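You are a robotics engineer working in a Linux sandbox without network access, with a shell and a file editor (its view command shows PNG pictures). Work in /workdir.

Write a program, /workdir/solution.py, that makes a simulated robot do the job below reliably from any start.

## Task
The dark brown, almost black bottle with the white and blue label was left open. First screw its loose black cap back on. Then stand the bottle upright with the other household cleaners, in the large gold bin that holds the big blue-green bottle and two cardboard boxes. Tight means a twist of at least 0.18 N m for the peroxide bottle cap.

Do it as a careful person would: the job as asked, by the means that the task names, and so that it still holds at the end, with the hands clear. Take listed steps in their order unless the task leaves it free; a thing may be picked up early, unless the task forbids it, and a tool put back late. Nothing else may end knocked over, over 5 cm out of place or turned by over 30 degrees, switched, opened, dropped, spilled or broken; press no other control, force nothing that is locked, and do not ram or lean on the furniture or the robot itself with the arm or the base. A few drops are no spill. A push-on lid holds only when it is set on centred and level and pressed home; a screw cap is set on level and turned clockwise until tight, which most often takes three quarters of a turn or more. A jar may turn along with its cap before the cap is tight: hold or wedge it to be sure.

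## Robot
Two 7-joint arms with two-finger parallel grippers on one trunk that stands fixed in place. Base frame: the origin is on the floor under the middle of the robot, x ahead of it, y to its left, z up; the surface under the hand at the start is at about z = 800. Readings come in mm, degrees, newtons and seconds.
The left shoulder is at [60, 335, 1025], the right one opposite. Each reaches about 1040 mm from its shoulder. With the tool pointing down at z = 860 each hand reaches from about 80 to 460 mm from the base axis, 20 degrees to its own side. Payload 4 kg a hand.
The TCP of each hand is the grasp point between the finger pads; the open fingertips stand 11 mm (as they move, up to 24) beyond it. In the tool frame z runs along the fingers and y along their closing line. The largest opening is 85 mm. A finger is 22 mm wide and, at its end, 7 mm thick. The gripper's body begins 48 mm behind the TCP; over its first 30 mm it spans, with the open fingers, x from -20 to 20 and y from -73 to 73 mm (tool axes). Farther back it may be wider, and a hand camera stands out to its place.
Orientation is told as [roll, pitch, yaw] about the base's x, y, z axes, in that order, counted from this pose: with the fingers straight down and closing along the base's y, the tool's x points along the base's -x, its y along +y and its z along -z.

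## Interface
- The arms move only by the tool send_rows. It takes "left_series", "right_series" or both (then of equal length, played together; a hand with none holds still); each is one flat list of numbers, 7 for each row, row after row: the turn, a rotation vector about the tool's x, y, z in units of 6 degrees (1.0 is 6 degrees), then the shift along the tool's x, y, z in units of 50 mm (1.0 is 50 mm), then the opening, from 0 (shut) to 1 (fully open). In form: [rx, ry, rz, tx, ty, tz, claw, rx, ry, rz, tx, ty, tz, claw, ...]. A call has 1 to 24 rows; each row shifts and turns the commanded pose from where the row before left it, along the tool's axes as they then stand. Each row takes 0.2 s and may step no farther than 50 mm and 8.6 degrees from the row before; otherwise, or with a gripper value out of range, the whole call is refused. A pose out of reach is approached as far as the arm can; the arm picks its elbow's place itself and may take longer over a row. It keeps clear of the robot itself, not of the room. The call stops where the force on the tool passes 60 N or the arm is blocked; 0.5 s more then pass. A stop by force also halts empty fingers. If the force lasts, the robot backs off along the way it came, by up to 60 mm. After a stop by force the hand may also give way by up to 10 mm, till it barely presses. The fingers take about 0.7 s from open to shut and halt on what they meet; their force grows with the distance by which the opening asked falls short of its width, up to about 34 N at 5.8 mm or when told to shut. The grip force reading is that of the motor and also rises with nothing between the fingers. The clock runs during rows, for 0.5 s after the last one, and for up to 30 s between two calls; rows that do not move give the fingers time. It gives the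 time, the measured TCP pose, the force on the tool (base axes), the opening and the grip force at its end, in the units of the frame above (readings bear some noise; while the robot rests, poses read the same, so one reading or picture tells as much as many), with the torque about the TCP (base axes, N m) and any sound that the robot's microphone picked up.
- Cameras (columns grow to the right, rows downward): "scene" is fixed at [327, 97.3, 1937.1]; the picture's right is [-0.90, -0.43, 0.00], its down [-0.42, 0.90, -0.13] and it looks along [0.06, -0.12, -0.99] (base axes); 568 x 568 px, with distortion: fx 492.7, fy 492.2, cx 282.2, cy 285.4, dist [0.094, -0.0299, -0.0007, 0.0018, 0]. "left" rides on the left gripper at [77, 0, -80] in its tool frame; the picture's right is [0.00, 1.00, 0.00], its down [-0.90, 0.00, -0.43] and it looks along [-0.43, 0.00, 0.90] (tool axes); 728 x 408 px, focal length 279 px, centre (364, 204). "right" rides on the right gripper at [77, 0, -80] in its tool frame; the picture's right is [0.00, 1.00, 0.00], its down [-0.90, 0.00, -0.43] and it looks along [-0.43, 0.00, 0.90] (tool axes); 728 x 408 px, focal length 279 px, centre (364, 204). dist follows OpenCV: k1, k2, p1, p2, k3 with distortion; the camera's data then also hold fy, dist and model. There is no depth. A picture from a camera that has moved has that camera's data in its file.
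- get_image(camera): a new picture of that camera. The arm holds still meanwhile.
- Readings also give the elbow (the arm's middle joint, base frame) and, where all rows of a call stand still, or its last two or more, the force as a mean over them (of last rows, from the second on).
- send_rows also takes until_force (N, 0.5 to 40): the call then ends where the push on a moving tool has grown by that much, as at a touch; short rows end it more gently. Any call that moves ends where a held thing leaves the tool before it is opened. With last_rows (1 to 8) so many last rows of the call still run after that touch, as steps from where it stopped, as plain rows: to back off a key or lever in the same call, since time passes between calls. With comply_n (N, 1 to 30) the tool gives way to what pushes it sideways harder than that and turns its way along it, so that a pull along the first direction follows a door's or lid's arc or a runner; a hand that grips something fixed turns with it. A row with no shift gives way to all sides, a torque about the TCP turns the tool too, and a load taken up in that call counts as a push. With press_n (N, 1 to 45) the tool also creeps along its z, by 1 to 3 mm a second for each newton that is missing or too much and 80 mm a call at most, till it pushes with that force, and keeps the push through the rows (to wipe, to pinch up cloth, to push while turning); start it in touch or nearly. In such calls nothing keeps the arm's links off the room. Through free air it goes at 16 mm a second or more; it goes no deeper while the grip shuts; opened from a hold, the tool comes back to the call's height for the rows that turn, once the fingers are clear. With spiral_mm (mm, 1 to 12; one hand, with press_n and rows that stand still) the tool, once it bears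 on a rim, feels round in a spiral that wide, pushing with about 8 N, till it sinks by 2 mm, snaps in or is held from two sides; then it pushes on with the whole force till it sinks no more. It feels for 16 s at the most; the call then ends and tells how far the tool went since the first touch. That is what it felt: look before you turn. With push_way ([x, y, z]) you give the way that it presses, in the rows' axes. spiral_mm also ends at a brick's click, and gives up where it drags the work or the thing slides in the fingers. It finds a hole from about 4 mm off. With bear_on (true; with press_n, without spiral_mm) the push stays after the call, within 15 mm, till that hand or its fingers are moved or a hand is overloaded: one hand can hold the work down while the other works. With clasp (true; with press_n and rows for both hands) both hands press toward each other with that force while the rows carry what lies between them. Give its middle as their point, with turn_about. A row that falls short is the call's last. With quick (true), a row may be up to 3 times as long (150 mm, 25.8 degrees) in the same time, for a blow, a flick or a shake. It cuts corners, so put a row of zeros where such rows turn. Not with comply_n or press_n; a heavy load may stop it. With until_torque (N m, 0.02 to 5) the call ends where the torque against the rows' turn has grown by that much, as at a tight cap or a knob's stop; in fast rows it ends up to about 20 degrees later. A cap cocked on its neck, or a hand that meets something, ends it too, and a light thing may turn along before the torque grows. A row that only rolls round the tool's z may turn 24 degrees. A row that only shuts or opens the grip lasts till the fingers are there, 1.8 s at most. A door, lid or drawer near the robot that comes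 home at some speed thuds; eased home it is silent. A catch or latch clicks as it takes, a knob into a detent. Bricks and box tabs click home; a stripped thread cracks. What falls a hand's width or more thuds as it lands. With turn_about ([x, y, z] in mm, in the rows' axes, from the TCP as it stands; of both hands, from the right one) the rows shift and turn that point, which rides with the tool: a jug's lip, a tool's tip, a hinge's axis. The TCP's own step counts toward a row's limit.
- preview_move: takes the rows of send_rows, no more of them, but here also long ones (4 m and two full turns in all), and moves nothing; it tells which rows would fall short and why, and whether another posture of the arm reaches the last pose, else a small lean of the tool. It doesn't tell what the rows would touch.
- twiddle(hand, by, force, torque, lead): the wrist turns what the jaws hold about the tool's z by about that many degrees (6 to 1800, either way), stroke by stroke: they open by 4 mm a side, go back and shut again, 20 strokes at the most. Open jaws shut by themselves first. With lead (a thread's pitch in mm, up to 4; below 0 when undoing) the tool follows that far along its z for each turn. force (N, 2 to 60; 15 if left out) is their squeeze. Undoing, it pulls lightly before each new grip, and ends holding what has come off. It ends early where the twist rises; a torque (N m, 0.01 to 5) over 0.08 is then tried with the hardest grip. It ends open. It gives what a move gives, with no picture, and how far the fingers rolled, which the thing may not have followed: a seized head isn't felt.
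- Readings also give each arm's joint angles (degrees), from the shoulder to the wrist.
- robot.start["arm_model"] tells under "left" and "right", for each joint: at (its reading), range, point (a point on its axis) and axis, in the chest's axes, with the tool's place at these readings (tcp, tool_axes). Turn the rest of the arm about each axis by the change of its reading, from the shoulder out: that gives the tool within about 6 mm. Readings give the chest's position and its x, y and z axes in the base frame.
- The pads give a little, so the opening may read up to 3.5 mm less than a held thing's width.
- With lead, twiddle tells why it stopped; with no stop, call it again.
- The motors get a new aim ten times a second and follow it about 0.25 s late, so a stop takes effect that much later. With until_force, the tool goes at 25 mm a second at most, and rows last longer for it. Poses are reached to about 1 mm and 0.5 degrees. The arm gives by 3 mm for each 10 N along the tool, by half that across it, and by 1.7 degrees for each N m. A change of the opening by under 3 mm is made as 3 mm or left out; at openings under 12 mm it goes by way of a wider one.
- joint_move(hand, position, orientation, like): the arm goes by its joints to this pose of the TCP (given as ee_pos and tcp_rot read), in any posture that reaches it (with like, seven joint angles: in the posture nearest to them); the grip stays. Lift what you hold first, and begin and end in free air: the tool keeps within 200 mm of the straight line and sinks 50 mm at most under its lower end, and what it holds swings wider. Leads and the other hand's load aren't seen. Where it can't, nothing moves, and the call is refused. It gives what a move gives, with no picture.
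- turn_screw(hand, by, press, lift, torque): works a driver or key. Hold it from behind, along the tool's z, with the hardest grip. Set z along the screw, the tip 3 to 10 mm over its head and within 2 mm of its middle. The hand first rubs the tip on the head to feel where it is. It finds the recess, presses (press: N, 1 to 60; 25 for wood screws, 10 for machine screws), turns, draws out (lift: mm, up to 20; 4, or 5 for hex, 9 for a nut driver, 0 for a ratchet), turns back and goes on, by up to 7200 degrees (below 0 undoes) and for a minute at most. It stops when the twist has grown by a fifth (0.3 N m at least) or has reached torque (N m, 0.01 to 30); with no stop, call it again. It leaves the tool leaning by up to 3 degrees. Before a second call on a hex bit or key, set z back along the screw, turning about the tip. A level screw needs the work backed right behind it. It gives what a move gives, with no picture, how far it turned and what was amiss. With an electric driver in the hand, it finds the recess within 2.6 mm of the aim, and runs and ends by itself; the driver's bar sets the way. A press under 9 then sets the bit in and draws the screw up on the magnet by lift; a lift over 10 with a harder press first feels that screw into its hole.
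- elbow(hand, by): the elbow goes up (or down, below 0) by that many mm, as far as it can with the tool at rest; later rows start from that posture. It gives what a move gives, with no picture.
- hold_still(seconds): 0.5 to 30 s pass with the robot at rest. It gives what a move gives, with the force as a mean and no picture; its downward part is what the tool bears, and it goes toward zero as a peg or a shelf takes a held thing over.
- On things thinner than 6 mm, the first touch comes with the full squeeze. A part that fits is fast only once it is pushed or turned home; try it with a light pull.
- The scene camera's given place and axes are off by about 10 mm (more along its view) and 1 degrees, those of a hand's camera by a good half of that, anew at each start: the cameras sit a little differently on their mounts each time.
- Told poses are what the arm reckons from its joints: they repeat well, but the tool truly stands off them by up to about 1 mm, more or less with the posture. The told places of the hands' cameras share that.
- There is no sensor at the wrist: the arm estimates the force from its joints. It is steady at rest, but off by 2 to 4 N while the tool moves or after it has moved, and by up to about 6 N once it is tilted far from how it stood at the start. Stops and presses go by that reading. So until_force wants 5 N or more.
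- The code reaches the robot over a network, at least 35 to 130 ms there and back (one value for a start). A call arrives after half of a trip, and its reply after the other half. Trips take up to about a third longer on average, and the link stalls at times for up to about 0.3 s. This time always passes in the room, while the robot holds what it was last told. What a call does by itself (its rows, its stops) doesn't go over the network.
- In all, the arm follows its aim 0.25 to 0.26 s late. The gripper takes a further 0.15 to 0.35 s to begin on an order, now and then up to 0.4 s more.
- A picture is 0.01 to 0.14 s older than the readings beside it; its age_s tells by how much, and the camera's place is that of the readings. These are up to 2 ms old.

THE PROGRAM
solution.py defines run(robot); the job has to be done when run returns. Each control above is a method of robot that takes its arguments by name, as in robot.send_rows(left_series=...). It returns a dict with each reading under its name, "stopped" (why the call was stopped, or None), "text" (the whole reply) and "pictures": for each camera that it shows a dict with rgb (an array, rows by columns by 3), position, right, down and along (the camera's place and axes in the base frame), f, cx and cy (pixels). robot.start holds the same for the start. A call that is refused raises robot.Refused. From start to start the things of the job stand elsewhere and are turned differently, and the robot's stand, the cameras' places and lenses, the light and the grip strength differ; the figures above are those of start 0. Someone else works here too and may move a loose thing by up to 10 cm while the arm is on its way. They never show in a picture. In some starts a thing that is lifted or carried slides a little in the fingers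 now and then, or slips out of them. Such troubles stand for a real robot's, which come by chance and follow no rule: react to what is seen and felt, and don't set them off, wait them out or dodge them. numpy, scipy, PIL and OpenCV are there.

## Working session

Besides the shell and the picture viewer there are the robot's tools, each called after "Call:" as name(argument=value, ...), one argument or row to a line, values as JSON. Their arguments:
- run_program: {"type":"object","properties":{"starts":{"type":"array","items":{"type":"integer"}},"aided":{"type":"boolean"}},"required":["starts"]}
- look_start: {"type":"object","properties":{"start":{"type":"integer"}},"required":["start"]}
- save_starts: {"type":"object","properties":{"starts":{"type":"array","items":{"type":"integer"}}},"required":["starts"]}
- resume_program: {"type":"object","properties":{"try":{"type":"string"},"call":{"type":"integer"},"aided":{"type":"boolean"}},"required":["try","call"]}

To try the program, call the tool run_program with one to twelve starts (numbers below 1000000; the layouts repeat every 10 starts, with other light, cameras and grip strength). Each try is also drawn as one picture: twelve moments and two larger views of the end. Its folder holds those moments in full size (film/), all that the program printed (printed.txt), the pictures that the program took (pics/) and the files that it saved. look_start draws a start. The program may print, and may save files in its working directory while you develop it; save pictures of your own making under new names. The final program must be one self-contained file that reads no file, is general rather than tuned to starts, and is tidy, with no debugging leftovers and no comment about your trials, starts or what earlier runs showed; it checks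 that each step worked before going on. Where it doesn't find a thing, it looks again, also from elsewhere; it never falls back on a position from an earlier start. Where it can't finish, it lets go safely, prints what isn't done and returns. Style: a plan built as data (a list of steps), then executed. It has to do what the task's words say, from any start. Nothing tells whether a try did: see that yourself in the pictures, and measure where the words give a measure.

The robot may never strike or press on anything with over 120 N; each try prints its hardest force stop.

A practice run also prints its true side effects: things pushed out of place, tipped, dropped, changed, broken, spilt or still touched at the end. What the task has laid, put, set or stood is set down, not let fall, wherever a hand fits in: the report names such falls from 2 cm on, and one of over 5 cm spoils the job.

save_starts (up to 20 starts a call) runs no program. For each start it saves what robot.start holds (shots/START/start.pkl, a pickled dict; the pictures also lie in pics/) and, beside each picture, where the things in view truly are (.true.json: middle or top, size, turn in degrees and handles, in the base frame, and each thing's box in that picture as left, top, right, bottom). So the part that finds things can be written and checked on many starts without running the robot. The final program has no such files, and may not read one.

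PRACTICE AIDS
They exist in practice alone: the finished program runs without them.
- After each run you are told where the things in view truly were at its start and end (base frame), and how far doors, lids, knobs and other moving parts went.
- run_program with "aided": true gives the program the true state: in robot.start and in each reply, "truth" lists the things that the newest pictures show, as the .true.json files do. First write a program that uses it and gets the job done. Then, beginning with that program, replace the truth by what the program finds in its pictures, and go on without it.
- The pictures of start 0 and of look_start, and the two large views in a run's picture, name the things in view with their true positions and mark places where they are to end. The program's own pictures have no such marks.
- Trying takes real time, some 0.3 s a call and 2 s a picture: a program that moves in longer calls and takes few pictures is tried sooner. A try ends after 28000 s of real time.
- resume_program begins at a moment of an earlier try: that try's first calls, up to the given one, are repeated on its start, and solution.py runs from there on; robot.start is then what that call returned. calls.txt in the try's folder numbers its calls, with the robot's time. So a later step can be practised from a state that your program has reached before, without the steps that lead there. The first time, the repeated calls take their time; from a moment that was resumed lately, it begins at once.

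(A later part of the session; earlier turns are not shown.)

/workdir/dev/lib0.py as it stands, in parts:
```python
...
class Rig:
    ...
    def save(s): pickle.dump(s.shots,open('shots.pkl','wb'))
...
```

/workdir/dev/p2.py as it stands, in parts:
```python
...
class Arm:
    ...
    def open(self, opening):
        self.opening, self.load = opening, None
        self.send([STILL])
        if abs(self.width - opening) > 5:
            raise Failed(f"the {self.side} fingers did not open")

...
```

Call:
run_program(
  starts=[30,31,32,33,34,35,36,37,38,39],
)

```text
start 30: the program ran to its end; ended at 232 s after 127 calls; force stops 0; side effects: none; picture: runs/017_start30/film.png
truly, at the start (base frame, mm): peroxide bottle middle [300.0, 55.0, 880.0], turned -92.0 degrees; household cleaner bin top [855.0, 58.0, 803.0], turned -90.0 degrees; small sanitizer bottle pump middle [485.0, 164.0, 959.0], slid to -0.0 (shut 0.0, open 13.0); pine hand soap bottle pump middle [494.0, 248.0, 973.0], slid to -0.0 (shut 0.0, open 13.0); pumpkin hand wash bottle pump middle [566.0, 243.0, 977.0], slid to -0.0 (shut 0.0, open 13.0); sanitizer spray bottle trigger middle [508.0, 208.0, 916.0], turned to -0.0 degrees (shut 0.0, open 20.0); large sanitizer bottle pump middle [642.0, 165.0, 1054.0], slid to -0.0 (shut 0.0, open 13.0); small sanitizer bottle middle [489.0, 158.0, 869.0], turned -90.0 degrees; sanitizer spray bottle middle [521.0, 200.0, 875.0], turned -90.0 degrees; red checked tin middle [607.0, 159.0, 895.0], turned -91.0 degrees; pine hand soap bottle middle [499.0, 246.0, 876.0], turned -80.0 degrees; foaming soap bottle pump middle [638.0, 252.0, 956.0], slid to -0.0 (shut 0.0, open 13.0); toothbrush middle [563.0, 88.0, 867.0],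 turned 0.0 degrees; toothbrush middle [557.0, 74.0, 866.0], turned 0.0 degrees; dish wand handle middle [572.0, 53.0, 870.0], turned 0.0 degrees; pumpkin hand wash bottle middle [567.0, 248.0, 878.0], turned -80.0 degrees
truly, at the end (base frame, mm): peroxide bottle middle [789.0, 18.0, 883.0], turned -89.0 degrees; household cleaner bin top [855.0, 58.0, 803.0], turned -90.0 degrees; small sanitizer bottle pump middle [485.0, 164.0, 959.0], slid to -0.0 (shut 0.0, open 13.0); large sanitizer bottle pump middle [642.0, 165.0, 1054.0], slid to -0.0 (shut 0.0, open 13.0); pine hand soap bottle pump middle [494.0, 248.0, 973.0], slid to -0.0 (shut 0.0, open 13.0); cleaning rag middle [484.0, -429.0, 805.0], its own corners [[420.0, -362.0, 801.0], [419.0, -366.0, 803.0], [416.0, -367.0, 805.0], [425.0, -361.0, 808.0]], 27% lying open; pumpkin hand wash bottle pump middle [566.0, 243.0, 977.0], slid to -0.0 (shut 0.0, open 13.0); sanitizer spray bottle trigger middle [508.0, 208.0, 916.0], turned to -0.0 degrees (shut 0.0, open 20.0); dish wand handle middle [572.0, 53.0, 870.0], turned 0.0 degrees; toothbrush middle [557.0, 74.0, 866.0], turned 0.0 degrees; toothbrush middle [563.0, 88.0, 867.0], turned 0.0 degrees; scrub sponge middle [485.0, -590.0, 811.0]; small sanitizer bottle middle [489.0, 158.0, 869.0], turned -90.0 degrees; red checked tin middle [607.0, 159.0, 895.0], turned -91.0 degrees; scrubbing glove middle [548.0, -18.0, 845.0]; wrapped white sponge pack middle [655.0, -17.0, 890.0]
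truly, parts that move: small sanitizer bottle pump slides from 0 (shut) to 13 (open) mm: -0 at the start, -0 to -0 on the way, -0 at the end; pine hand soap bottle pump slides from 0 (shut) to 13 (open) mm: -0 at the start, -0 to -0 on the way, -0 at the end; pumpkin hand wash bottle pump slides from 0 (shut) to 13 (open) mm: -0 at the start, -0 to -0 on the way, -0 at the end; sanitizer spray bottle trigger turns from 0 (shut) to 20 (open) degrees: -0 at the start, -0 to -0 on the way, -0 at the end; large sanitizer bottle pump slides from 0 (shut) to 13 (open) mm: -0 at the start, -0 to -0 on the way, -0 at the end; foaming soap bottle pump slides from 0 (shut) to 13 (open) mm: -0 at the start, -0 to -0 on the way, -0 at the end; dashboard spray button slides from 0 (shut) to 5 (open) mm: -0 at the start, -0 to -0 on the way, -0 at the end; degreaser spray bottle trigger turns from 0 (shut) to 20 (open) degrees: -0 at the start, -0 to -0 on the way, -0 at the end
Done: the closed bottle stands in the bin.

start 31: the program ran to its end; ended at 254 s after 149 calls; force stops 0; side effects: none; picture: runs/017_start31/film.png
truly, at the start (base frame, mm): peroxide bottle middle [321.0, 86.0, 880.0], turned 118.0 degrees; household cleaner bin top [855.0, 108.0, 803.0], turned -90.0 degrees; pine hand soap bottle pump middle [494.0, 298.0, 973.0], slid to -0.0 (shut 0.0, open 13.0); small sanitizer bottle pump middle [485.0, 214.0, 959.0], slid to -0.0 (shut 0.0, open 13.0); pumpkin hand wash bottle pump middle [566.0, 293.0, 977.0], slid to -0.0 (shut 0.0, open 13.0); large sanitizer bottle pump middle [642.0, 215.0, 1054.0], slid to -0.0 (shut 0.0, open 13.0); sanitizer spray bottle trigger middle [508.0, 258.0, 916.0], turned to -0.0 degrees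 (shut 0.0, open 20.0); cleaning rag middle [470.0, -124.0, 836.0], its own corners [[500.0, -51.0, 806.0], [496.0, -54.0, 805.0], [492.0, -54.0, 804.0], [482.0, -51.0, 804.0]], 11% lying open; cleaning rag middle [483.0, -127.0, 836.0], its own corners [[514.0, -59.0, 805.0], [511.0, -61.0, 804.0], [507.0, -61.0, 804.0], [501.0, -58.0, 807.0]], 13% lying open; cleaning rag middle [495.0, -121.0, 835.0], its own corners [[529.0, -56.0, 805.0], [526.0, -59.0, 804.0], [522.0, -59.0, 804.0], [516.0, -56.0, 806.0]], 15% lying open; cleaning rag middle [509.0, -124.0, 834.0], its own corners [[544.0, -51.0, 805.0], [541.0, -54.0, 804.0], [538.0, -54.0, 804.0], [531.0, -51.0, 807.0]], 16% lying open; cleaning rag middle [523.0, -126.0, 834.0], its own corners [[559.0, -64.0, 805.0], [556.0, -66.0, 804.0], [552.0, -67.0, 804.0], [546.0, -63.0, 806.0]], 17% lying open; cleaning rag middle [537.0, -121.0, 834.0], its own corners [[575.0, -50.0, 805.0], [571.0, -53.0, 804.0], [567.0, -52.0, 804.0], [560.0, -49.0, 806.0]], 17% lying open; cleaning rag middle [551.0, -124.0, 833.0], its own corners [[590.0, -52.0, 805.0], [587.0, -54.0, 804.0], [583.0, -54.0, 804.0], [576.0, -51.0, 807.0]], 18% lying open; rag basket middle [571.0, -127.0, 859.0], turned -90.0 degrees; cleaning rag middle [565.0, -127.0, 833.0], its own corners [[605.0, -67.0, 805.0], [602.0, -69.0, 804.0], [598.0, -69.0, 804.0], [591.0, -66.0, 806.0]], 20% lying open
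truly, at the end (base frame, mm): peroxide bottle middle [789.0, 71.0, 883.0], turned 89.0 degrees; household cleaner bin top [855.0, 108.0, 803.0], turned -90.0 degrees; small sanitizer bottle pump middle [485.0, 214.0, 959.0], slid to -0.0 (shut 0.0, open 13.0); large sanitizer bottle pump middle [642.0, 215.0, 1054.0], slid to -0.0 (shut 0.0, open 13.0); pine hand soap bottle pump middle [494.0, 298.0, 973.0], slid to -0.0 (shut 0.0, open 13.0); pumpkin hand wash bottle pump middle [566.0, 293.0, 977.0], slid to -0.0 (shut 0.0, open 13.0); cleaning rag middle [484.0, -379.0, 805.0], its own corners [[420.0, -312.0, 801.0], [419.0, -316.0, 803.0], [416.0, -317.0, 805.0], [425.0, -311.0, 808.0]], 27% lying open; sanitizer spray bottle trigger middle [508.0, 258.0, 916.0], turned to -0.0 degrees (shut 0.0, open 20.0); scrub sponge middle [485.0, -540.0, 811.0]; dish wand handle middle [572.0, 103.0, 870.0], turned 0.0 degrees; toothbrush middle [557.0, 124.0, 866.0], turned 0.0 degrees; toothbrush middle [563.0, 138.0, 867.0], turned 0.0 degrees; small sanitizer bottle middle [489.0, 208.0, 869.0], turned -90.0 degrees; red checked tin middle [607.0, 209.0, 895.0], turned -91.0 degrees; scrubbing glove middle [548.0, 32.0, 845.0]; wrapped white sponge pack middle [655.0, 33.0, 890.0]
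truly, parts that move: pine hand soap bottle pump slides from 0 (shut) to 13 (open) mm: -0 at the start, -0 to -0 on the way, -0 at the end; small sanitizer bottle pump slides from 0 (shut) to 13 (open) mm: -0 at the start, -0 to -0 on the way, -0 at the end; pumpkin hand wash bottle pump slides from 0 (shut) to 13 (open) mm: -0 at the start, -0 to -0 on the way, -0 at the end; large sanitizer bottle pump slides from 0 (shut) to 13 (open) mm: -0 at the start, -0 to -0 on the way, -0 at the end; sanitizer spray bottle trigger turns from 0 (shut) to 20 (open) degrees: -0 at the start, -0 to -0 on the way, -0 at the end; foaming soap bottle pump slides from 0 (shut) to 13 (open) mm: -0 at the start, -0 to -0 on the way, -0 at the end; staple remover handle turns from 0 (shut) to 16 (open) degrees: -0 at the start, -0 to -0 on the way, -0 at the end; degreaser spray bottle trigger turns from 0 (shut) to 20 (open) degrees: -0 at the start, -0 to -0 on the way, -0 at the end
Could not bring the bottle within reach: the thing slipped out of the left fingers.
Done: the closed bottle stands in the bin.

start 32: the program ran to its end; ended at 226 s after 126 calls; force stops 0; side effects: none; picture: runs/017_start32/film.png
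truly, at the start (base frame, mm): peroxide bottle middle [389.0, 53.0, 880.0], turned 130.0 degrees; household cleaner bin top [855.0, 58.0, 803.0], turned -90.0 degrees; small sanitizer bottle pump middle [485.0, 164.0, 959.0], slid to -0.0 (shut 0.0, open 13.0); pine hand soap bottle pump middle [494.0, 248.0, 973.0], slid to -0.0 (shut 0.0, open 13.0); pumpkin hand wash bottle pump middle [566.0, 243.0, 977.0], slid to -0.0 (shut 0.0, open 13.0); large sanitizer bottle pump middle [642.0, 165.0, 1054.0], slid to -0.0 (shut 0.0, open 13.0); sanitizer spray bottle trigger middle [508.0, 208.0, 916.0], turned to -0.0 degrees (shut 0.0, open 20.0); cleaning rag middle [470.0, -174.0, 836.0], its own corners [[500.0, -101.0, 806.0], [496.0, -104.0, 805.0], [492.0, -104.0, 804.0], [482.0, -101.0, 804.0]], 11% lying open; cleaning rag middle [483.0, -177.0, 836.0], its own corners [[514.0, -109.0, 805.0], [511.0, -111.0, 804.0], [507.0, -111.0, 804.0], [501.0, -108.0, 807.0]], 13% lying open; cleaning rag middle [495.0, -171.0, 835.0], its own corners [[529.0, -106.0, 805.0], [526.0, -109.0, 804.0], [522.0, -109.0, 804.0], [516.0, -106.0, 806.0]], 15% lying open; small sanitizer bottle middle [489.0, 158.0, 869.0], turned -90.0 degrees; cleaning rag middle [509.0, -174.0, 834.0], its own corners [[544.0, -101.0, 805.0], [541.0, -104.0, 804.0], [537.0, -104.0, 804.0], [531.0, -101.0, 807.0]], 16% lying open; sanitizer spray bottle middle [521.0, 200.0, 875.0], turned -90.0 degrees; cleaning rag middle [523.0, -176.0, 834.0], its own corners [[559.0, -114.0, 805.0], [556.0, -116.0, 804.0], [552.0, -117.0, 804.0], [546.0, -113.0, 806.0]], 17% lying open; foaming soap bottle pump middle [638.0, 252.0, 956.0], slid to -0.0 (shut 0.0, open 13.0); pine hand soap bottle middle [499.0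, 246.0, 876.0], turned -80.0 degrees
truly, at the end (base frame, mm): peroxide bottle middle [790.0, 19.0, 883.0], turned 90.0 degrees; household cleaner bin top [855.0, 58.0, 803.0], turned -90.0 degrees; small sanitizer bottle pump middle [485.0, 164.0, 959.0], slid to -0.0 (shut 0.0, open 13.0); large sanitizer bottle pump middle [642.0, 165.0, 1054.0], slid to -0.0 (shut 0.0, open 13.0); pine hand soap bottle pump middle [494.0, 248.0, 973.0], slid to -0.0 (shut 0.0, open 13.0); cleaning rag middle [484.0, -429.0, 805.0], its own corners [[420.0, -362.0, 801.0], [419.0, -366.0, 803.0], [416.0, -367.0, 805.0], [425.0, -361.0, 808.0]], 27% lying open; pumpkin hand wash bottle pump middle [566.0, 243.0, 977.0], slid to -0.0 (shut 0.0, open 13.0); dish wand handle middle [572.0, 53.0, 870.0], turned 0.0 degrees; toothbrush middle [557.0, 74.0, 866.0], turned 0.0 degrees; toothbrush middle [563.0, 88.0, 867.0], turned 0.0 degrees; scrub sponge middle [485.0, -590.0, 811.0]; small sanitizer bottle middle [489.0, 158.0, 869.0], turned -90.0 degrees; scrubbing glove middle [548.0, -18.0, 845.0]; red checked tin middle [607.0, 159.0, 895.0], turned -91.0 degrees; wrapped white sponge pack middle [655.0, -17.0, 890.0]; scrubber basket middle [572.0, 12.0, 859.0], turned -90.0 degrees
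truly, parts that move: small sanitizer bottle pump slides from 0 (shut) to 13 (open) mm: -0 at the start, -0 to -0 on the way, -0 at the end; pine hand soap bottle pump slides from 0 (shut) to 13 (open) mm: -0 at the start, -0 to -0 on the way, -0 at the end; pumpkin hand wash bottle pump slides from 0 (shut) to 13 (open) mm: -0 at the start, -0 to -0 on the way, -0 at the end; large sanitizer bottle pump slides from 0 (shut) to 13 (open) mm: -0 at the start, -0 to -0 on the way, -0 at the end; sanitizer spray bottle trigger turns from 0 (shut) to 20 (open) degrees: -0 at the start, -0 to -0 on the way, -0 at the end; foaming soap bottle pump slides from 0 (shut) to 13 (open) mm: -0 at the start, -0 to -0 on the way, -0 at the end; dashboard spray button slides from 0 (shut) to 5 (open) mm: -0 at the start, -0 to -0 on the way, -0 at the end; degreaser spray bottle trigger turns from 0 (shut) to 20 (open) degrees: -0 at the start, -0 to -0 on the way, -0 at the end
Done: the closed bottle stands in the bin.

start 33: the program ran to its end; ended at 231 s after 128 calls; force stops 0; side effects: none; picture: runs/017_start33/film.png
truly, at the start (base frame, mm): peroxide bottle middle [252.0, 87.0, 880.0], turned -132.0 degrees; household cleaner bin top [855.0, 108.0, 803.0], turned -90.0 degrees; pine hand soap bottle pump middle [494.0, 298.0, 973.0], slid to -0.0 (shut 0.0, open 13.0); small sanitizer bottle pump middle [485.0, 214.0, 959.0], slid to -0.0 (shut 0.0, open 13.0); cleaning rag middle [470.0, -124.0, 836.0], its own corners [[500.0, -51.0, 806.0], [496.0, -54.0, 805.0], [492.0, -54.0, 804.0], [482.0, -51.0, 804.0]], 11% lying open; cleaning rag middle [483.0, -127.0, 836.0], its own corners [[514.0, -59.0, 805.0], [511.0, -61.0, 804.0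], [507.0, -61.0, 804.0], [501.0, -58.0, 807.0]], 13% lying open; cleaning rag middle [495.0, -121.0, 835.0], its own corners [[529.0, -56.0, 805.0], [526.0, -59.0, 804.0], [522.0, -59.0, 804.0], [516.0, -56.0, 806.0]], 15% lying open; cleaning rag middle [509.0, -124.0, 834.0], its own corners [[544.0, -51.0, 805.0], [541.0, -54.0, 804.0], [538.0, -54.0, 804.0], [531.0, -51.0, 807.0]], 16% lying open; pumpkin hand wash bottle pump middle [566.0, 293.0, 977.0], slid to -0.0 (shut 0.0, open 13.0); cleaning rag middle [523.0, -126.0, 834.0], its own corners [[559.0, -64.0, 805.0], [556.0, -66.0, 804.0], [552.0, -67.0, 804.0], [546.0, -63.0, 806.0]], 17% lying open; cleaning rag middle [537.0, -121.0, 834.0], its own corners [[575.0, -50.0, 805.0], [571.0, -53.0, 804.0], [567.0, -52.0, 804.0], [560.0, -49.0, 806.0]], 17% lying open; sanitizer spray bottle trigger middle [508.0, 258.0, 916.0], turned to -0.0 degrees (shut 0.0, open 20.0); cleaning rag middle [551.0, -124.0, 833.0], its own corners [[590.0, -52.0, 805.0], [587.0, -54.0, 804.0], [583.0, -54.0, 804.0], [576.0, -51.0, 807.0]], 18% lying open; rag basket middle [571.0, -127.0, 859.0], turned -90.0 degrees; cleaning rag middle [565.0, -127.0, 833.0], its own corners [[605.0, -67.0, 805.0], [602.0, -69.0, 804.0], [598.0, -69.0, 804.0], [591.0, -66.0, 806.0]], 20% lying open; large sanitizer bottle pump middle [642.0, 215.0, 1054.0], slid to -0.0 (shut 0.0, open 13.0)
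truly, at the end (base frame, mm): peroxide bottle middle [791.0, 71.0, 883.0], turned -179.0 degrees; household cleaner bin top [855.0, 108.0, 803.0], turned -90.0 degrees; small sanitizer bottle pump middle [485.0, 214.0, 959.0], slid to -0.0 (shut 0.0, open 13.0); large sanitizer bottle pump middle [642.0, 215.0, 1054.0], slid to -0.0 (shut 0.0, open 13.0); pine hand soap bottle pump middle [494.0, 298.0, 973.0], slid to -0.0 (shut 0.0, open 13.0); pumpkin hand wash bottle pump middle [566.0, 293.0, 977.0], slid to -0.0 (shut 0.0, open 13.0); cleaning rag middle [484.0, -379.0, 805.0], its own corners [[420.0, -312.0, 801.0], [419.0, -316.0, 803.0], [416.0, -317.0, 805.0], [425.0, -311.0, 808.0]], 27% lying open; scrub sponge middle [485.0, -540.0, 811.0]; dish wand handle middle [572.0, 103.0, 870.0], turned 0.0 degrees; toothbrush middle [557.0, 124.0, 866.0], turned 0.0 degrees; toothbrush middle [563.0, 138.0, 867.0], turned 0.0 degrees; small sanitizer bottle middle [489.0, 208.0, 869.0], turned -90.0 degrees; red checked tin middle [607.0, 209.0, 895.0], turned -91.0 degrees; scrubbing glove middle [548.0, 32.0, 845.0]; wrapped white sponge pack middle [655.0, 33.0, 890.0]; scrubber basket middle [572.0, 62.0, 859.0], turned -90.0 degrees
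truly, parts that move: pine hand soap bottle pump slides from 0 (shut) to 13 (open) mm: -0 at the start, -0 to -0 on the way, -0 at the end; small sanitizer bottle pump slides from 0 (shut) to 13 (open) mm: -0 at the start, -0 to -0 on the way, -0 at the end; pumpkin hand wash bottle pump slides from 0 (shut) to 13 (open) mm: -0 at the start, -0 to -0 on the way, -0 at the end; sanitizer spray bottle trigger turns from 0 (shut) to 20 (open) degrees: -0 at the start, -0 to -0 on the way, -0 at the end; large sanitizer bottle pump slides from 0 (shut) to 13 (open) mm: -0 at the start, -0 to -0 on the way, -0 at the end; foaming soap bottle pump slides from 0 (shut) to 13 (open) mm: -0 at the start, -0 to -0 on the way, -0 at the end; staple remover handle turns from 0 (shut) to 16 (open) degrees: -0 at the start, -0 to -0 on the way, -0 at the end; degreaser spray bottle trigger turns from 0 (shut) to 20 (open) degrees: -0 at the start, -0 to -0 on the way, -0 at the end
Done: the closed bottle stands in the bin.

start 34: the program ran to its end; ended at 226 s after 127 calls; force stops 0; side effects: none; picture: runs/017_start34/film.png
truly, at the start (base frame, mm): peroxide bottle middle [298.0, 19.0, 880.0], turned -128.0 degrees; household cleaner bin top [855.0, 108.0, 803.0], turned -90.0 degrees; small sanitizer bottle pump middle [485.0, 214.0, 959.0], slid to -0.0 (shut 0.0, open 13.0); pine hand soap bottle pump middle [494.0, 298.0, 973.0], slid to -0.0 (shut 0.0, open 13.0); large sanitizer bottle pump middle [642.0, 215.0, 1054.0], slid to -0.0 (shut 0.0, open 13.0); pumpkin hand wash bottle pump middle [566.0, 293.0, 977.0], slid to -0.0 (shut 0.0, open 13.0); sanitizer spray bottle trigger middle [508.0, 258.0, 916.0], turned to -0.0 degrees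 (shut 0.0, open 20.0); small sanitizer bottle middle [489.0, 208.0, 869.0], turned -90.0 degrees; sanitizer spray bottle middle [521.0, 250.0, 875.0], turned -90.0 degrees; cleaning rag middle [470.0, -124.0, 836.0], its own corners [[500.0, -51.0, 806.0], [496.0, -54.0, 805.0], [492.0, -54.0, 804.0], [482.0, -51.0, 804.0]], 11% lying open; cleaning rag middle [483.0, -126.0, 836.0], its own corners [[514.0, -59.0, 805.0], [511.0, -61.0, 804.0], [507.0, -61.0, 804.0], [501.0, -58.0, 807.0]], 13% lying open; red checked tin middle [607.0, 209.0, 895.0], turned -91.0 degrees; foaming soap bottle pump middle [638.0, 302.0, 956.0], slid to -0.0 (shut 0.0, open 13.0); pine hand soap bottle middle [499.0, 296.0, 876.0], turned -80.0 degrees; cleaning rag middle [495.0, -121.0, 835.0], its own corners [[529.0, -56.0, 805.0], [526.0, -59.0, 804.0], [522.0, -59.0, 804.0], [516.0, -55.0, 806.0]], 15% lying open; toothbrush middle [563.0, 138.0, 867.0], turned 0.0 degrees
truly, at the end (base frame, mm): peroxide bottle middle [791.0, 71.0, 883.0], turned -180.0 degrees; household cleaner bin top [855.0, 108.0, 803.0], turned -90.0 degrees; large sanitizer bottle pump middle [642.0, 215.0, 1054.0], slid to -0.0 (shut 0.0, open 13.0); pine hand soap bottle pump middle [494.0, 298.0, 973.0], slid to -0.0 (shut 0.0, open 13.0); pumpkin hand wash bottle pump middle [566.0, 293.0, 977.0], slid to -0.0 (shut 0.0, open 13.0); cleaning rag middle [484.0, -379.0, 805.0], its own corners [[420.0, -312.0, 801.0], [419.0, -315.0, 803.0], [416.0, -317.0, 805.0], [425.0, -311.0, 808.0]], 27% lying open; scrub sponge middle [485.0, -540.0, 811.0]; dish wand handle middle [572.0, 103.0, 870.0], turned 0.0 degrees; toothbrush middle [557.0, 124.0, 866.0], turned 0.0 degrees; toothbrush middle [563.0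, 138.0, 867.0], turned 0.0 degrees; small sanitizer bottle middle [489.0, 208.0, 869.0], turned -90.0 degrees; red checked tin middle [607.0, 209.0, 895.0], turned -91.0 degrees; scrubbing glove middle [548.0, 32.0, 845.0]; wrapped white sponge pack middle [655.0, 33.0, 890.0]; scrubber basket middle [572.0, 62.0, 859.0], turned -90.0 degrees; scrub sponge middle [617.0, 37.0, 864.0]
truly, parts that move: small sanitizer bottle pump slides from 0 (shut) to 13 (open) mm: -0 at the start, -0 to -0 on the way, -0 at the end; pine hand soap bottle pump slides from 0 (shut) to 13 (open) mm: -0 at the start, -0 to -0 on the way, -0 at the end; large sanitizer bottle pump slides from 0 (shut) to 13 (open) mm: -0 at the start, -0 to -0 on the way, -0 at the end; pumpkin hand wash bottle pump slides from 0 (shut) to 13 (open) mm: -0 at the start, -0 to -0 on the way, -0 at the end; sanitizer spray bottle trigger turns from 0 (shut) to 20 (open) degrees: -0 at the start, -0 to -0 on the way, -0 at the end; foaming soap bottle pump slides from 0 (shut) to 13 (open) mm: -0 at the start, -0 to -0 on the way, -0 at the end; staple remover handle turns from 0 (shut) to 16 (open) degrees: -0 at the start, -0 to -0 on the way, -0 at the end; degreaser spray bottle trigger turns from 0 (shut) to 20 (open) degrees: -0 at the start, -0 to -0 on the way, -0 at the end
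Done: the closed bottle stands in the bin.

start 35: the program ran to its end; ended at 237 s after 125 calls; force stops 0; side effects: none; picture: runs/017_start35/film.png
truly, at the start (base frame, mm): peroxide bottle middle [387.0, 89.0, 880.0], turned 163.0 degrees; household cleaner bin top [855.0, 108.0, 803.0], turned -90.0 degrees; small sanitizer bottle pump middle [485.0, 214.0, 959.0], slid to -0.0 (shut 0.0, open 13.0); pine hand soap bottle pump middle [494.0, 298.0, 973.0], slid to -0.0 (shut 0.0, open 13.0); pumpkin hand wash bottle pump middle [566.0, 293.0, 977.0], slid to -0.0 (shut 0.0, open 13.0); large sanitizer bottle pump middle [642.0, 215.0, 1054.0], slid to -0.0 (shut 0.0, open 13.0); sanitizer spray bottle trigger middle [508.0, 258.0, 916.0], turned to -0.0 degrees (shut 0.0, open 20.0); cleaning rag middle [470.0, -124.0, 836.0], its own corners [[500.0, -51.0, 806.0], [496.0, -54.0, 805.0], [492.0, -54.0, 804.0], [482.0, -51.0, 804.0]], 11% lying open; cleaning rag middle [483.0, -127.0, 836.0], its own corners [[514.0, -59.0, 805.0], [511.0, -61.0, 804.0], [507.0, -61.0, 804.0], [501.0, -58.0, 807.0]], 13% lying open; cleaning rag middle [495.0, -121.0, 835.0], its own corners [[529.0, -56.0, 805.0], [526.0, -59.0, 804.0], [522.0, -59.0, 804.0], [516.0, -56.0, 806.0]], 15% lying open; cleaning rag middle [509.0, -124.0, 834.0], its own corners [[544.0, -51.0, 805.0], [541.0, -54.0, 804.0], [538.0, -54.0, 804.0], [531.0, -51.0, 807.0]], 16% lying open; cleaning rag middle [523.0, -126.0, 834.0], its own corners [[559.0, -64.0, 805.0], [556.0, -66.0, 804.0], [552.0, -67.0, 804.0], [546.0, -63.0, 806.0]], 17% lying open; small sanitizer bottle middle [489.0, 208.0, 869.0], turned -90.0 degrees; pine hand soap bottle middle [499.0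, 296.0, 876.0], turned -80.0 degrees; sanitizer spray bottle middle [521.0, 250.0, 875.0], turned -90.0 degrees; cleaning rag middle [537.0, -121.0, 834.0], its own corners [[575.0, -50.0, 805.0], [571.0, -53.0, 804.0], [567.0, -52.0, 804.0], [560.0, -49.0, 806.0]], 17% lying open
truly, at the end (base frame, mm): peroxide bottle middle [791.0, 69.0, 883.0], turned -180.0 degrees; household cleaner bin top [855.0, 108.0, 803.0], turned -90.0 degrees; small sanitizer bottle pump middle [485.0, 214.0, 959.0], slid to -0.0 (shut 0.0, open 13.0); large sanitizer bottle pump middle [642.0, 215.0, 1054.0], slid to -0.0 (shut 0.0, open 13.0); pine hand soap bottle pump middle [494.0, 298.0, 973.0], slid to -0.0 (shut 0.0, open 13.0); pumpkin hand wash bottle pump middle [566.0, 293.0, 977.0], slid to -0.0 (shut 0.0, open 13.0); cleaning rag middle [484.0, -379.0, 805.0], its own corners [[420.0, -312.0, 801.0], [419.0, -316.0, 803.0], [416.0, -317.0, 805.0], [425.0, -311.0, 808.0]], 27% lying open; scrub sponge middle [485.0, -540.0, 811.0]; dish wand handle middle [572.0, 103.0, 870.0], turned 0.0 degrees; toothbrush middle [557.0, 124.0, 866.0], turned 0.0 degrees; toothbrush middle [563.0, 138.0, 867.0], turned 0.0 degrees; small sanitizer bottle middle [489.0, 208.0, 869.0], turned -90.0 degrees; red checked tin middle [607.0, 209.0, 895.0], turned -91.0 degrees; scrubbing glove middle [548.0, 32.0, 845.0]; wrapped white sponge pack middle [655.0, 33.0, 890.0]; scrubber basket middle [572.0, 62.0, 859.0], turned -90.0 degrees
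truly, parts that move: small sanitizer bottle pump slides from 0 (shut) to 13 (open) mm: -0 at the start, -0 to -0 on the way, -0 at the end; pine hand soap bottle pump slides from 0 (shut) to 13 (open) mm: -0 at the start, -0 to -0 on the way, -0 at the end; pumpkin hand wash bottle pump slides from 0 (shut) to 13 (open) mm: -0 at the start, -0 to -0 on the way, -0 at the end; large sanitizer bottle pump slides from 0 (shut) to 13 (open) mm: -0 at the start, -0 to -0 on the way, -0 at the end; sanitizer spray bottle trigger turns from 0 (shut) to 20 (open) degrees: -0 at the start, -0 to -0 on the way, -0 at the end; foaming soap bottle pump slides from 0 (shut) to 13 (open) mm: -0 at the start, -0 to -0 on the way, -0 at the end; staple remover handle turns from 0 (shut) to 16 (open) degrees: -0 at the start, -0 to -0 on the way, -0 at the end; degreaser spray bottle trigger turns from 0 (shut) to 20 (open) degrees: -0 at the start, -0 to -0 on the way, -0 at the end
Done: the closed bottle stands in the bin.

start 36: the program ran to its end; ended at 274 s after 161 calls; force stops 0; side effects: none; picture: runs/017_start36/film.png
truly, at the start (base frame, mm): peroxide bottle middle [286.0, 51.0, 880.0], turned -144.0 degrees; household cleaner bin top [855.0, 158.0, 803.0], turned -90.0 degrees; pine hand soap bottle pump middle [494.0, 348.0, 973.0], slid to -0.0 (shut 0.0, open 13.0); small sanitizer bottle pump middle [485.0, 264.0, 959.0], slid to -0.0 (shut 0.0, open 13.0); pumpkin hand wash bottle pump middle [566.0, 343.0, 977.0], slid to -0.0 (shut 0.0, open 13.0); sanitizer spray bottle trigger middle [508.0, 308.0, 916.0], turned to -0.0 degrees (shut 0.0, open 20.0); large sanitizer bottle pump middle [642.0, 265.0, 1054.0], slid to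 -0.0 (shut 0.0, open 13.0); foaming soap bottle pump middle [638.0, 352.0, 956.0], slid to -0.0 (shut 0.0, open 13.0); sanitizer spray bottle middle [521.0, 300.0, 875.0], turned -90.0 degrees; small sanitizer bottle middle [489.0, 258.0, 869.0], turned -90.0 degrees; pine hand soap bottle middle [499.0, 346.0, 876.0], turned -80.0 degrees; red checked tin middle [607.0, 259.0, 895.0], turned -91.0 degrees; pumpkin hand wash bottle middle [567.0, 348.0, 878.0], turned -80.0 degrees; large sanitizer bottle middle [649.0, 271.0, 917.0], turned -90.0 degrees; toothbrush middle [563.0, 188.0, 867.0], turned 0.0 degrees; sanitizer basket middle [572.0, 300.0, 859.0], turned -90.0 degrees
truly, at the end (base frame, mm): peroxide bottle middle [791.0, 121.0, 883.0], turned -180.0 degrees; household cleaner bin top [855.0, 158.0, 803.0], turned -90.0 degrees; small sanitizer bottle pump middle [485.0, 264.0, 959.0], slid to -0.0 (shut 0.0, open 13.0); large sanitizer bottle pump middle [642.0, 265.0, 1054.0], slid to -0.0 (shut 0.0, open 13.0); pine hand soap bottle pump middle [494.0, 348.0, 973.0], slid to -0.0 (shut 0.0, open 13.0); pumpkin hand wash bottle pump middle [566.0, 343.0, 977.0], slid to -0.0 (shut 0.0, open 13.0); scrub sponge middle [485.0, -490.0, 811.0]; sanitizer spray bottle trigger middle [508.0, 308.0, 916.0], turned to -0.0 degrees (shut 0.0, open 20.0); cleaning rag middle [484.0, -329.0, 805.0], its own corners [[420.0, -262.0, 801.0], [419.0, -266.0, 803.0], [416.0, -267.0, 805.0], [425.0, -261.0, 808.0]], 27% lying open; dish wand handle middle [572.0, 153.0, 870.0], turned 0.0 degrees; toothbrush middle [557.0, 174.0, 866.0], turned 0.0 degrees; toothbrush middle [563.0, 188.0, 867.0], turned 0.0 degrees; small sanitizer bottle middle [489.0, 258.0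, 869.0], turned -90.0 degrees; red checked tin middle [607.0, 259.0, 895.0], turned -91.0 degrees; scrubbing glove middle [548.0, 82.0, 845.0]; wrapped white sponge pack middle [655.0, 83.0, 890.0]
truly, parts that move: pine hand soap bottle pump slides from 0 (shut) to 13 (open) mm: -0 at the start, -0 to -0 on the way, -0 at the end; small sanitizer bottle pump slides from 0 (shut) to 13 (open) mm: -0 at the start, -0 to -0 on the way, -0 at the end; pumpkin hand wash bottle pump slides from 0 (shut) to 13 (open) mm: -0 at the start, -0 to -0 on the way, -0 at the end; sanitizer spray bottle trigger turns from 0 (shut) to 20 (open) degrees: -0 at the start, -0 to -0 on the way, -0 at the end; large sanitizer bottle pump slides from 0 (shut) to 13 (open) mm: -0 at the start, -0 to -0 on the way, -0 at the end; foaming soap bottle pump slides from 0 (shut) to 13 (open) mm: -0 at the start, -0 to -0 on the way, -0 at the end; staple remover handle turns from 0 (shut) to 16 (open) degrees: -0 at the start, -0 to -0 on the way, -0 at the end; degreaser spray bottle trigger turns from 0 (shut) to 20 (open) degrees: -0 at the start, -0 to -0 on the way, -0 at the end
Could not take the closed bottle: the bottle has slid down in the fingers.
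Done: the closed bottle stands in the bin.

start 37: the program ran to its end; ended at 228 s after 126 calls; force stops 0; side effects: none; picture: runs/017_start37/film.png
truly, at the start (base frame, mm): peroxide bottle middle [361.0, 129.0, 880.0], turned -47.0 degrees; household cleaner bin top [855.0, 108.0, 803.0], turned -90.0 degrees; pine hand soap bottle pump middle [494.0, 298.0, 973.0], slid to -0.0 (shut 0.0, open 13.0); pumpkin hand wash bottle pump middle [566.0, 293.0, 977.0], slid to -0.0 (shut 0.0, open 13.0); small sanitizer bottle pump middle [485.0, 214.0, 959.0], slid to -0.0 (shut 0.0, open 13.0); sanitizer spray bottle trigger middle [508.0, 258.0, 916.0], turned to -0.0 degrees (shut 0.0, open 20.0); large sanitizer bottle pump middle [642.0, 215.0, 1054.0], slid to -0.0 (shut 0.0, open 13.0); foaming soap bottle pump middle [638.0, 302.0, 956.0], slid to -0.0 (shut 0.0, open 13.0); pine hand soap bottle middle [499.0, 296.0, 876.0], turned -80.0 degrees; sanitizer spray bottle middle [521.0, 250.0, 875.0], turned -90.0 degrees; cleaning rag middle [470.0, -124.0, 836.0], its own corners [[500.0, -51.0, 806.0], [496.0, -54.0, 805.0], [492.0, -54.0, 804.0], [482.0, -51.0, 804.0]], 11% lying open; pumpkin hand wash bottle middle [567.0, 298.0, 878.0], turned -80.0 degrees; small sanitizer bottle middle [489.0, 208.0, 869.0], turned -90.0 degrees; cleaning rag middle [483.0, -127.0, 836.0], its own corners [[514.0, -59.0, 805.0], [511.0, -61.0, 804.0], [507.0, -61.0, 804.0], [501.0, -58.0, 807.0]], 13% lying open; cleaning rag middle [495.0, -121.0, 835.0], its own corners [[529.0, -56.0, 805.0], [526.0, -59.0, 804.0], [522.0, -59.0, 804.0], [516.0, -56.0, 806.0]], 15% lying open; cleaning rag middle [509.0, -124.0, 834.0], its own corners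 [[544.0, -51.0, 805.0], [541.0, -54.0, 804.0], [538.0, -54.0, 804.0], [531.0, -51.0, 807.0]], 16% lying open
truly, at the end (base frame, mm): peroxide bottle middle [792.0, 71.0, 883.0], turned -90.0 degrees; household cleaner bin top [855.0, 108.0, 803.0], turned -90.0 degrees; small sanitizer bottle pump middle [485.0, 214.0, 959.0], slid to -0.0 (shut 0.0, open 13.0); large sanitizer bottle pump middle [642.0, 215.0, 1054.0], slid to -0.0 (shut 0.0, open 13.0); pine hand soap bottle pump middle [494.0, 298.0, 973.0], slid to -0.0 (shut 0.0, open 13.0); pumpkin hand wash bottle pump middle [566.0, 293.0, 977.0], slid to -0.0 (shut 0.0, open 13.0); cleaning rag middle [484.0, -379.0, 805.0], its own corners [[420.0, -312.0, 801.0], [419.0, -316.0, 803.0], [416.0, -317.0, 805.0], [425.0, -311.0, 808.0]], 27% lying open; scrub sponge middle [485.0, -540.0, 811.0]; dish wand handle middle [572.0, 103.0, 870.0], turned 0.0 degrees; toothbrush middle [557.0, 124.0, 866.0], turned 0.0 degrees; toothbrush middle [563.0, 138.0, 867.0], turned 0.0 degrees; small sanitizer bottle middle [489.0, 208.0, 869.0], turned -90.0 degrees; red checked tin middle [607.0, 209.0, 895.0], turned -91.0 degrees; scrubbing glove middle [548.0, 32.0, 845.0]; wrapped white sponge pack middle [655.0, 33.0, 890.0]; scrubber basket middle [572.0, 62.0, 859.0], turned -90.0 degrees
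truly, parts that move: pine hand soap bottle pump slides from 0 (shut) to 13 (open) mm: -0 at the start, -0 to -0 on the way, -0 at the end; pumpkin hand wash bottle pump slides from 0 (shut) to 13 (open) mm: -0 at the start, -0 to -0 on the way, -0 at the end; small sanitizer bottle pump slides from 0 (shut) to 13 (open) mm: -0 at the start, -0 to -0 on the way, -0 at the end; sanitizer spray bottle trigger turns from 0 (shut) to 20 (open) degrees: -0 at the start, -0 to -0 on the way, -0 at the end; large sanitizer bottle pump slides from 0 (shut) to 13 (open) mm: -0 at the start, -0 to -0 on the way, -0 at the end; foaming soap bottle pump slides from 0 (shut) to 13 (open) mm: -0 at the start, -0 to -0 on the way, -0 at the end; wheel cleaner spray bottle trigger turns from 0 (shut) to 20 (open) degrees: -0 at the start, -0 to -0 on the way, -0 at the end; staple remover handle turns from 0 (shut) to 16 (open) degrees: -0 at the start, -0 to -0 on the way, -0 at the end
Done: the closed bottle stands in the bin.

start 38: the program ran to its end; ended at 240 s after 129 calls; force stops 0; side effects: none; picture: runs/017_start38/film.png
truly, at the start (base frame, mm): peroxide bottle middle [257.0, -88.0, 880.0], turned -47.0 degrees; household cleaner bin top [855.0, 58.0, 803.0], turned -90.0 degrees; small sanitizer bottle pump middle [485.0, 164.0, 959.0], slid to -0.0 (shut 0.0, open 13.0); pine hand soap bottle pump middle [494.0, 248.0, 973.0], slid to -0.0 (shut 0.0, open 13.0); sanitizer spray bottle trigger middle [508.0, 208.0, 916.0], turned to -0.0 degrees (shut 0.0, open 20.0); pumpkin hand wash bottle pump middle [566.0, 243.0, 977.0], slid to -0.0 (shut 0.0, open 13.0); large sanitizer bottle pump middle [642.0, 165.0, 1054.0], slid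 to -0.0 (shut 0.0, open 13.0); small sanitizer bottle middle [489.0, 158.0, 869.0], turned -90.0 degrees; sanitizer spray bottle middle [521.0, 200.0, 875.0], turned -90.0 degrees; toothbrush middle [563.0, 88.0, 867.0], turned 0.0 degrees; toothbrush middle [557.0, 74.0, 866.0], turned 0.0 degrees; red checked tin middle [607.0, 159.0, 895.0], turned -91.0 degrees; dish wand handle middle [572.0, 53.0, 870.0], turned 0.0 degrees; pine hand soap bottle middle [499.0, 246.0, 876.0], turned -80.0 degrees; foaming soap bottle pump middle [638.0, 252.0, 956.0], slid to -0.0 (shut 0.0, open 13.0); large sanitizer bottle middle [649.0, 171.0, 917.0], turned -90.0 degrees
truly, at the end (base frame, mm): peroxide bottle middle [791.0, 21.0, 883.0], turned -90.0 degrees; household cleaner bin top [855.0, 58.0, 803.0], turned -90.0 degrees; small sanitizer bottle pump middle [485.0, 164.0, 959.0], slid to -0.0 (shut 0.0, open 13.0); large sanitizer bottle pump middle [642.0, 165.0, 1054.0], slid to -0.0 (shut 0.0, open 13.0); pine hand soap bottle pump middle [494.0, 248.0, 973.0], slid to -0.0 (shut 0.0, open 13.0); cleaning rag middle [484.0, -429.0, 805.0], its own corners [[420.0, -362.0, 801.0], [419.0, -366.0, 803.0], [416.0, -367.0, 805.0], [425.0, -361.0, 808.0]], 27% lying open; pumpkin hand wash bottle pump middle [566.0, 243.0, 977.0], slid to -0.0 (shut 0.0, open 13.0); dish wand handle middle [572.0, 53.0, 870.0], turned 0.0 degrees; toothbrush middle [557.0, 74.0, 866.0], turned 0.0 degrees; toothbrush middle [563.0, 88.0, 867.0], turned 0.0 degrees; scrub sponge middle [485.0, -590.0, 811.0]; small sanitizer bottle middle [489.0, 158.0, 869.0], turned -90.0 degrees; red checked tin middle [607.0, 159.0, 895.0], turned -91.0 degrees; scrubbing glove middle [548.0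, -18.0, 845.0]; wrapped white sponge pack middle [655.0, -17.0, 890.0]; scrubber basket middle [572.0, 12.0, 859.0], turned -90.0 degrees
truly, parts that move: small sanitizer bottle pump slides from 0 (shut) to 13 (open) mm: -0 at the start, -0 to -0 on the way, -0 at the end; pine hand soap bottle pump slides from 0 (shut) to 13 (open) mm: -0 at the start, -0 to -0 on the way, -0 at the end; sanitizer spray bottle trigger turns from 0 (shut) to 20 (open) degrees: -0 at the start, -0 to -0 on the way, -0 at the end; pumpkin hand wash bottle pump slides from 0 (shut) to 13 (open) mm: -0 at the start, -0 to -0 on the way, -0 at the end; large sanitizer bottle pump slides from 0 (shut) to 13 (open) mm: -0 at the start, -0 to -0 on the way, -0 at the end; foaming soap bottle pump slides from 0 (shut) to 13 (open) mm: -0 at the start, -0 to -0 on the way, -0 at the end; dashboard spray button slides from 0 (shut) to 5 (open) mm: -0 at the start, -0 to -0 on the way, -0 at the end; degreaser spray bottle trigger turns from 0 (shut) to 20 (open) degrees: -0 at the start, -0 to -0 on the way, -0 at the end
Done: the closed bottle stands in the bin.

start 39: the program ran to its end; ended at 225 s after 126 calls; force stops 0; side effects: none; picture: runs/017_start39/film.png
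truly, at the start (base frame, mm): peroxide bottle middle [255.0, 73.0, 880.0], turned 41.0 degrees; household cleaner bin top [855.0, 58.0, 803.0], turned -90.0 degrees; small sanitizer bottle pump middle [485.0, 164.0, 959.0], slid to -0.0 (shut 0.0, open 13.0); cleaning rag middle [470.0, -174.0, 836.0], its own corners [[500.0, -101.0, 806.0], [496.0, -104.0, 805.0], [492.0, -104.0, 804.0], [482.0, -101.0, 804.0]], 11% lying open; cleaning rag middle [483.0, -177.0, 836.0], its own corners [[514.0, -109.0, 805.0], [511.0, -111.0, 804.0], [507.0, -111.0, 804.0], [501.0, -108.0, 807.0]], 13% lying open; pine hand soap bottle pump middle [494.0, 248.0, 973.0], slid to -0.0 (shut 0.0, open 13.0); cleaning rag middle [495.0, -171.0, 835.0], its own corners [[529.0, -106.0, 805.0], [526.0, -109.0, 804.0], [522.0, -109.0, 804.0], [516.0, -106.0, 806.0]], 15% lying open; cleaning rag middle [509.0, -174.0, 834.0], its own corners [[544.0, -101.0, 805.0], [541.0, -104.0, 804.0], [537.0, -104.0, 804.0], [531.0, -101.0, 807.0]], 16% lying open; cleaning rag middle [523.0, -176.0, 834.0], its own corners [[559.0, -114.0, 805.0], [556.0, -116.0, 804.0], [552.0, -117.0, 804.0], [546.0, -113.0, 806.0]], 17% lying open; cleaning rag middle [537.0, -171.0, 834.0], its own corners [[575.0, -100.0, 805.0], [571.0, -103.0, 804.0], [567.0, -102.0, 804.0], [560.0, -99.0, 806.0]], 17% lying open; cleaning rag middle [551.0, -174.0, 833.0], its own corners [[590.0, -102.0, 805.0], [587.0, -104.0, 804.0], [583.0, -104.0, 804.0], [576.0, -101.0, 807.0]], 18% lying open; rag basket middle [571.0, -177.0, 859.0], turned -90.0 degrees; cleaning rag middle [565.0, -177.0, 833.0], its own corners [[605.0, -117.0, 805.0], [602.0, -119.0, 804.0], [598.0, -119.0, 804.0], [591.0, -116.0, 806.0]], 20%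 lying open; scrubbing glove middle [548.0, -18.0, 845.0]; cleaning rag middle [580.0, -171.0, 832.0], its own corners [[621.0, -105.0, 805.0], [618.0, -108.0, 805.0], [614.0, -107.0, 804.0], [606.0, -104.0, 806.0]], 19% lying open; large sanitizer bottle pump middle [642.0, 165.0, 1054.0], slid to -0.0 (shut 0.0, open 13.0)
truly, at the end (base frame, mm): peroxide bottle middle [792.0, 21.0, 883.0], turned 1.0 degrees; household cleaner bin top [855.0, 58.0, 803.0], turned -90.0 degrees; small sanitizer bottle pump middle [485.0, 164.0, 959.0], slid to -0.0 (shut 0.0, open 13.0); large sanitizer bottle pump middle [642.0, 165.0, 1054.0], slid to -0.0 (shut 0.0, open 13.0); pine hand soap bottle pump middle [494.0, 248.0, 973.0], slid to -0.0 (shut 0.0, open 13.0); cleaning rag middle [484.0, -429.0, 805.0], its own corners [[420.0, -362.0, 801.0], [419.0, -366.0, 803.0], [416.0, -367.0, 805.0], [425.0, -361.0, 808.0]], 27% lying open; pumpkin hand wash bottle pump middle [566.0, 243.0, 977.0], slid to -0.0 (shut 0.0, open 13.0); sanitizer spray bottle trigger middle [508.0, 208.0, 916.0], turned to -0.0 degrees (shut 0.0, open 20.0); dish wand handle middle [572.0, 53.0, 870.0], turned 0.0 degrees; toothbrush middle [557.0, 74.0, 866.0], turned 0.0 degrees; toothbrush middle [563.0, 88.0, 867.0], turned 0.0 degrees; scrub sponge middle [485.0, -590.0, 811.0]; small sanitizer bottle middle [489.0, 158.0, 869.0], turned -90.0 degrees; red checked tin middle [607.0, 159.0, 895.0], turned -91.0 degrees; scrubbing glove middle [548.0, -18.0, 845.0]; wrapped white sponge pack middle [655.0, -17.0, 890.0]
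truly, parts that move: small sanitizer bottle pump slides from 0 (shut) to 13 (open) mm: -0 at the start, -0 to -0 on the way, -0 at the end; pine hand soap bottle pump slides from 0 (shut) to 13 (open) mm: -0 at the start, -0 to -0 on the way, -0 at the end; large sanitizer bottle pump slides from 0 (shut) to 13 (open) mm: -0 at the start, -0 to -0 on the way, -0 at the end; pumpkin hand wash bottle pump slides from 0 (shut) to 13 (open) mm: -0 at the start, -0 to -0 on the way, -0 at the end; sanitizer spray bottle trigger turns from 0 (shut) to 20 (open) degrees: -0 at the start, -0 to -0 on the way, -0 at the end; foaming soap bottle pump slides from 0 (shut) to 13 (open) mm: -0 at the start, -0 to -0 on the way, -0 at the end; dashboard spray button slides from 0 (shut) to 5 (open) mm: -0 at the start, -0 to -0 on the way, -0 at the end; degreaser spray bottle trigger turns from 0 (shut) to 20 (open) degrees: -0 at the start, -0 to -0 on the way, -0 at the end
Done: the closed bottle stands in the bin.
```

```bash
cd /workdir && ls runs/017_start30/pics | tail -12; ls runs/017_start30/film; grep -H twiddle runs/017_*/calls.txt | cut -c1-200; python3 - <<'E'
import glob,os,re
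from PIL import Image,ImageDraw
rows=[]
W,H=364,204
im=Image.new('RGB',(W*4,H*5))
for k,d in enumerate(sorted(glob.glob('runs/017_*'))):
    calls=[l.split() for l in open(d+'/calls.txt')]
    pics=sorted(glob.glob(d+'/pics/*left*.png'))
    shots=[int(c[0]) for c in calls if 'get_image' in c]
    tw=max(int(c[0]) for c in calls if 'twiddle' in c)
    pics=pics[-len(shots):]
    after=[p for p,s in zip(pics,shots) if s>tw][0]
    for j,p in enumerate((after,pics[-1])):
        t=Image.open(p).convert('RGB').crop((182,40,546,244)) 
        ImageDraw.Draw(t).text((3,3),d[-7:],fill='yellow')
        im.paste(t,((k%2*2+j)*W,k//2*H))
im.save('dev/a.png')
E
```

```text
117_left.json
117_left.png
121_left.json
121_left.png
127_left.json
127_left.png
130_left.json
130_left.png
135_left.json
135_left.png
149_left.json
149_left.png
00_0s.png
01_15s.png
02_32s.png
03_43s.png
04_61s.png
05_75s.png
06_94s.png
07_105s.png
08_163s.png
09_182s.png
10_218s.png
11_232s.png
runs/017_start30/calls.txt:79 154.6 s twiddle
runs/017_start31/calls.txt:101 179.4 s twiddle
runs/017_start32/calls.txt:78 150.5 s twiddle
runs/017_start33/calls.txt:80 154.4 s twiddle
runs/017_start34/calls.txt:79 151.6 s twiddle
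runs/017_start35/calls.txt:77 158.2 s twiddle
runs/017_start36/calls.txt:79 148.2 s twiddle
runs/017_start37/calls.txt:78 153.6 s twiddle
runs/017_start38/calls.txt:81 160.7 s twiddle
runs/017_start39/calls.txt:78 150.9 s twiddle
```

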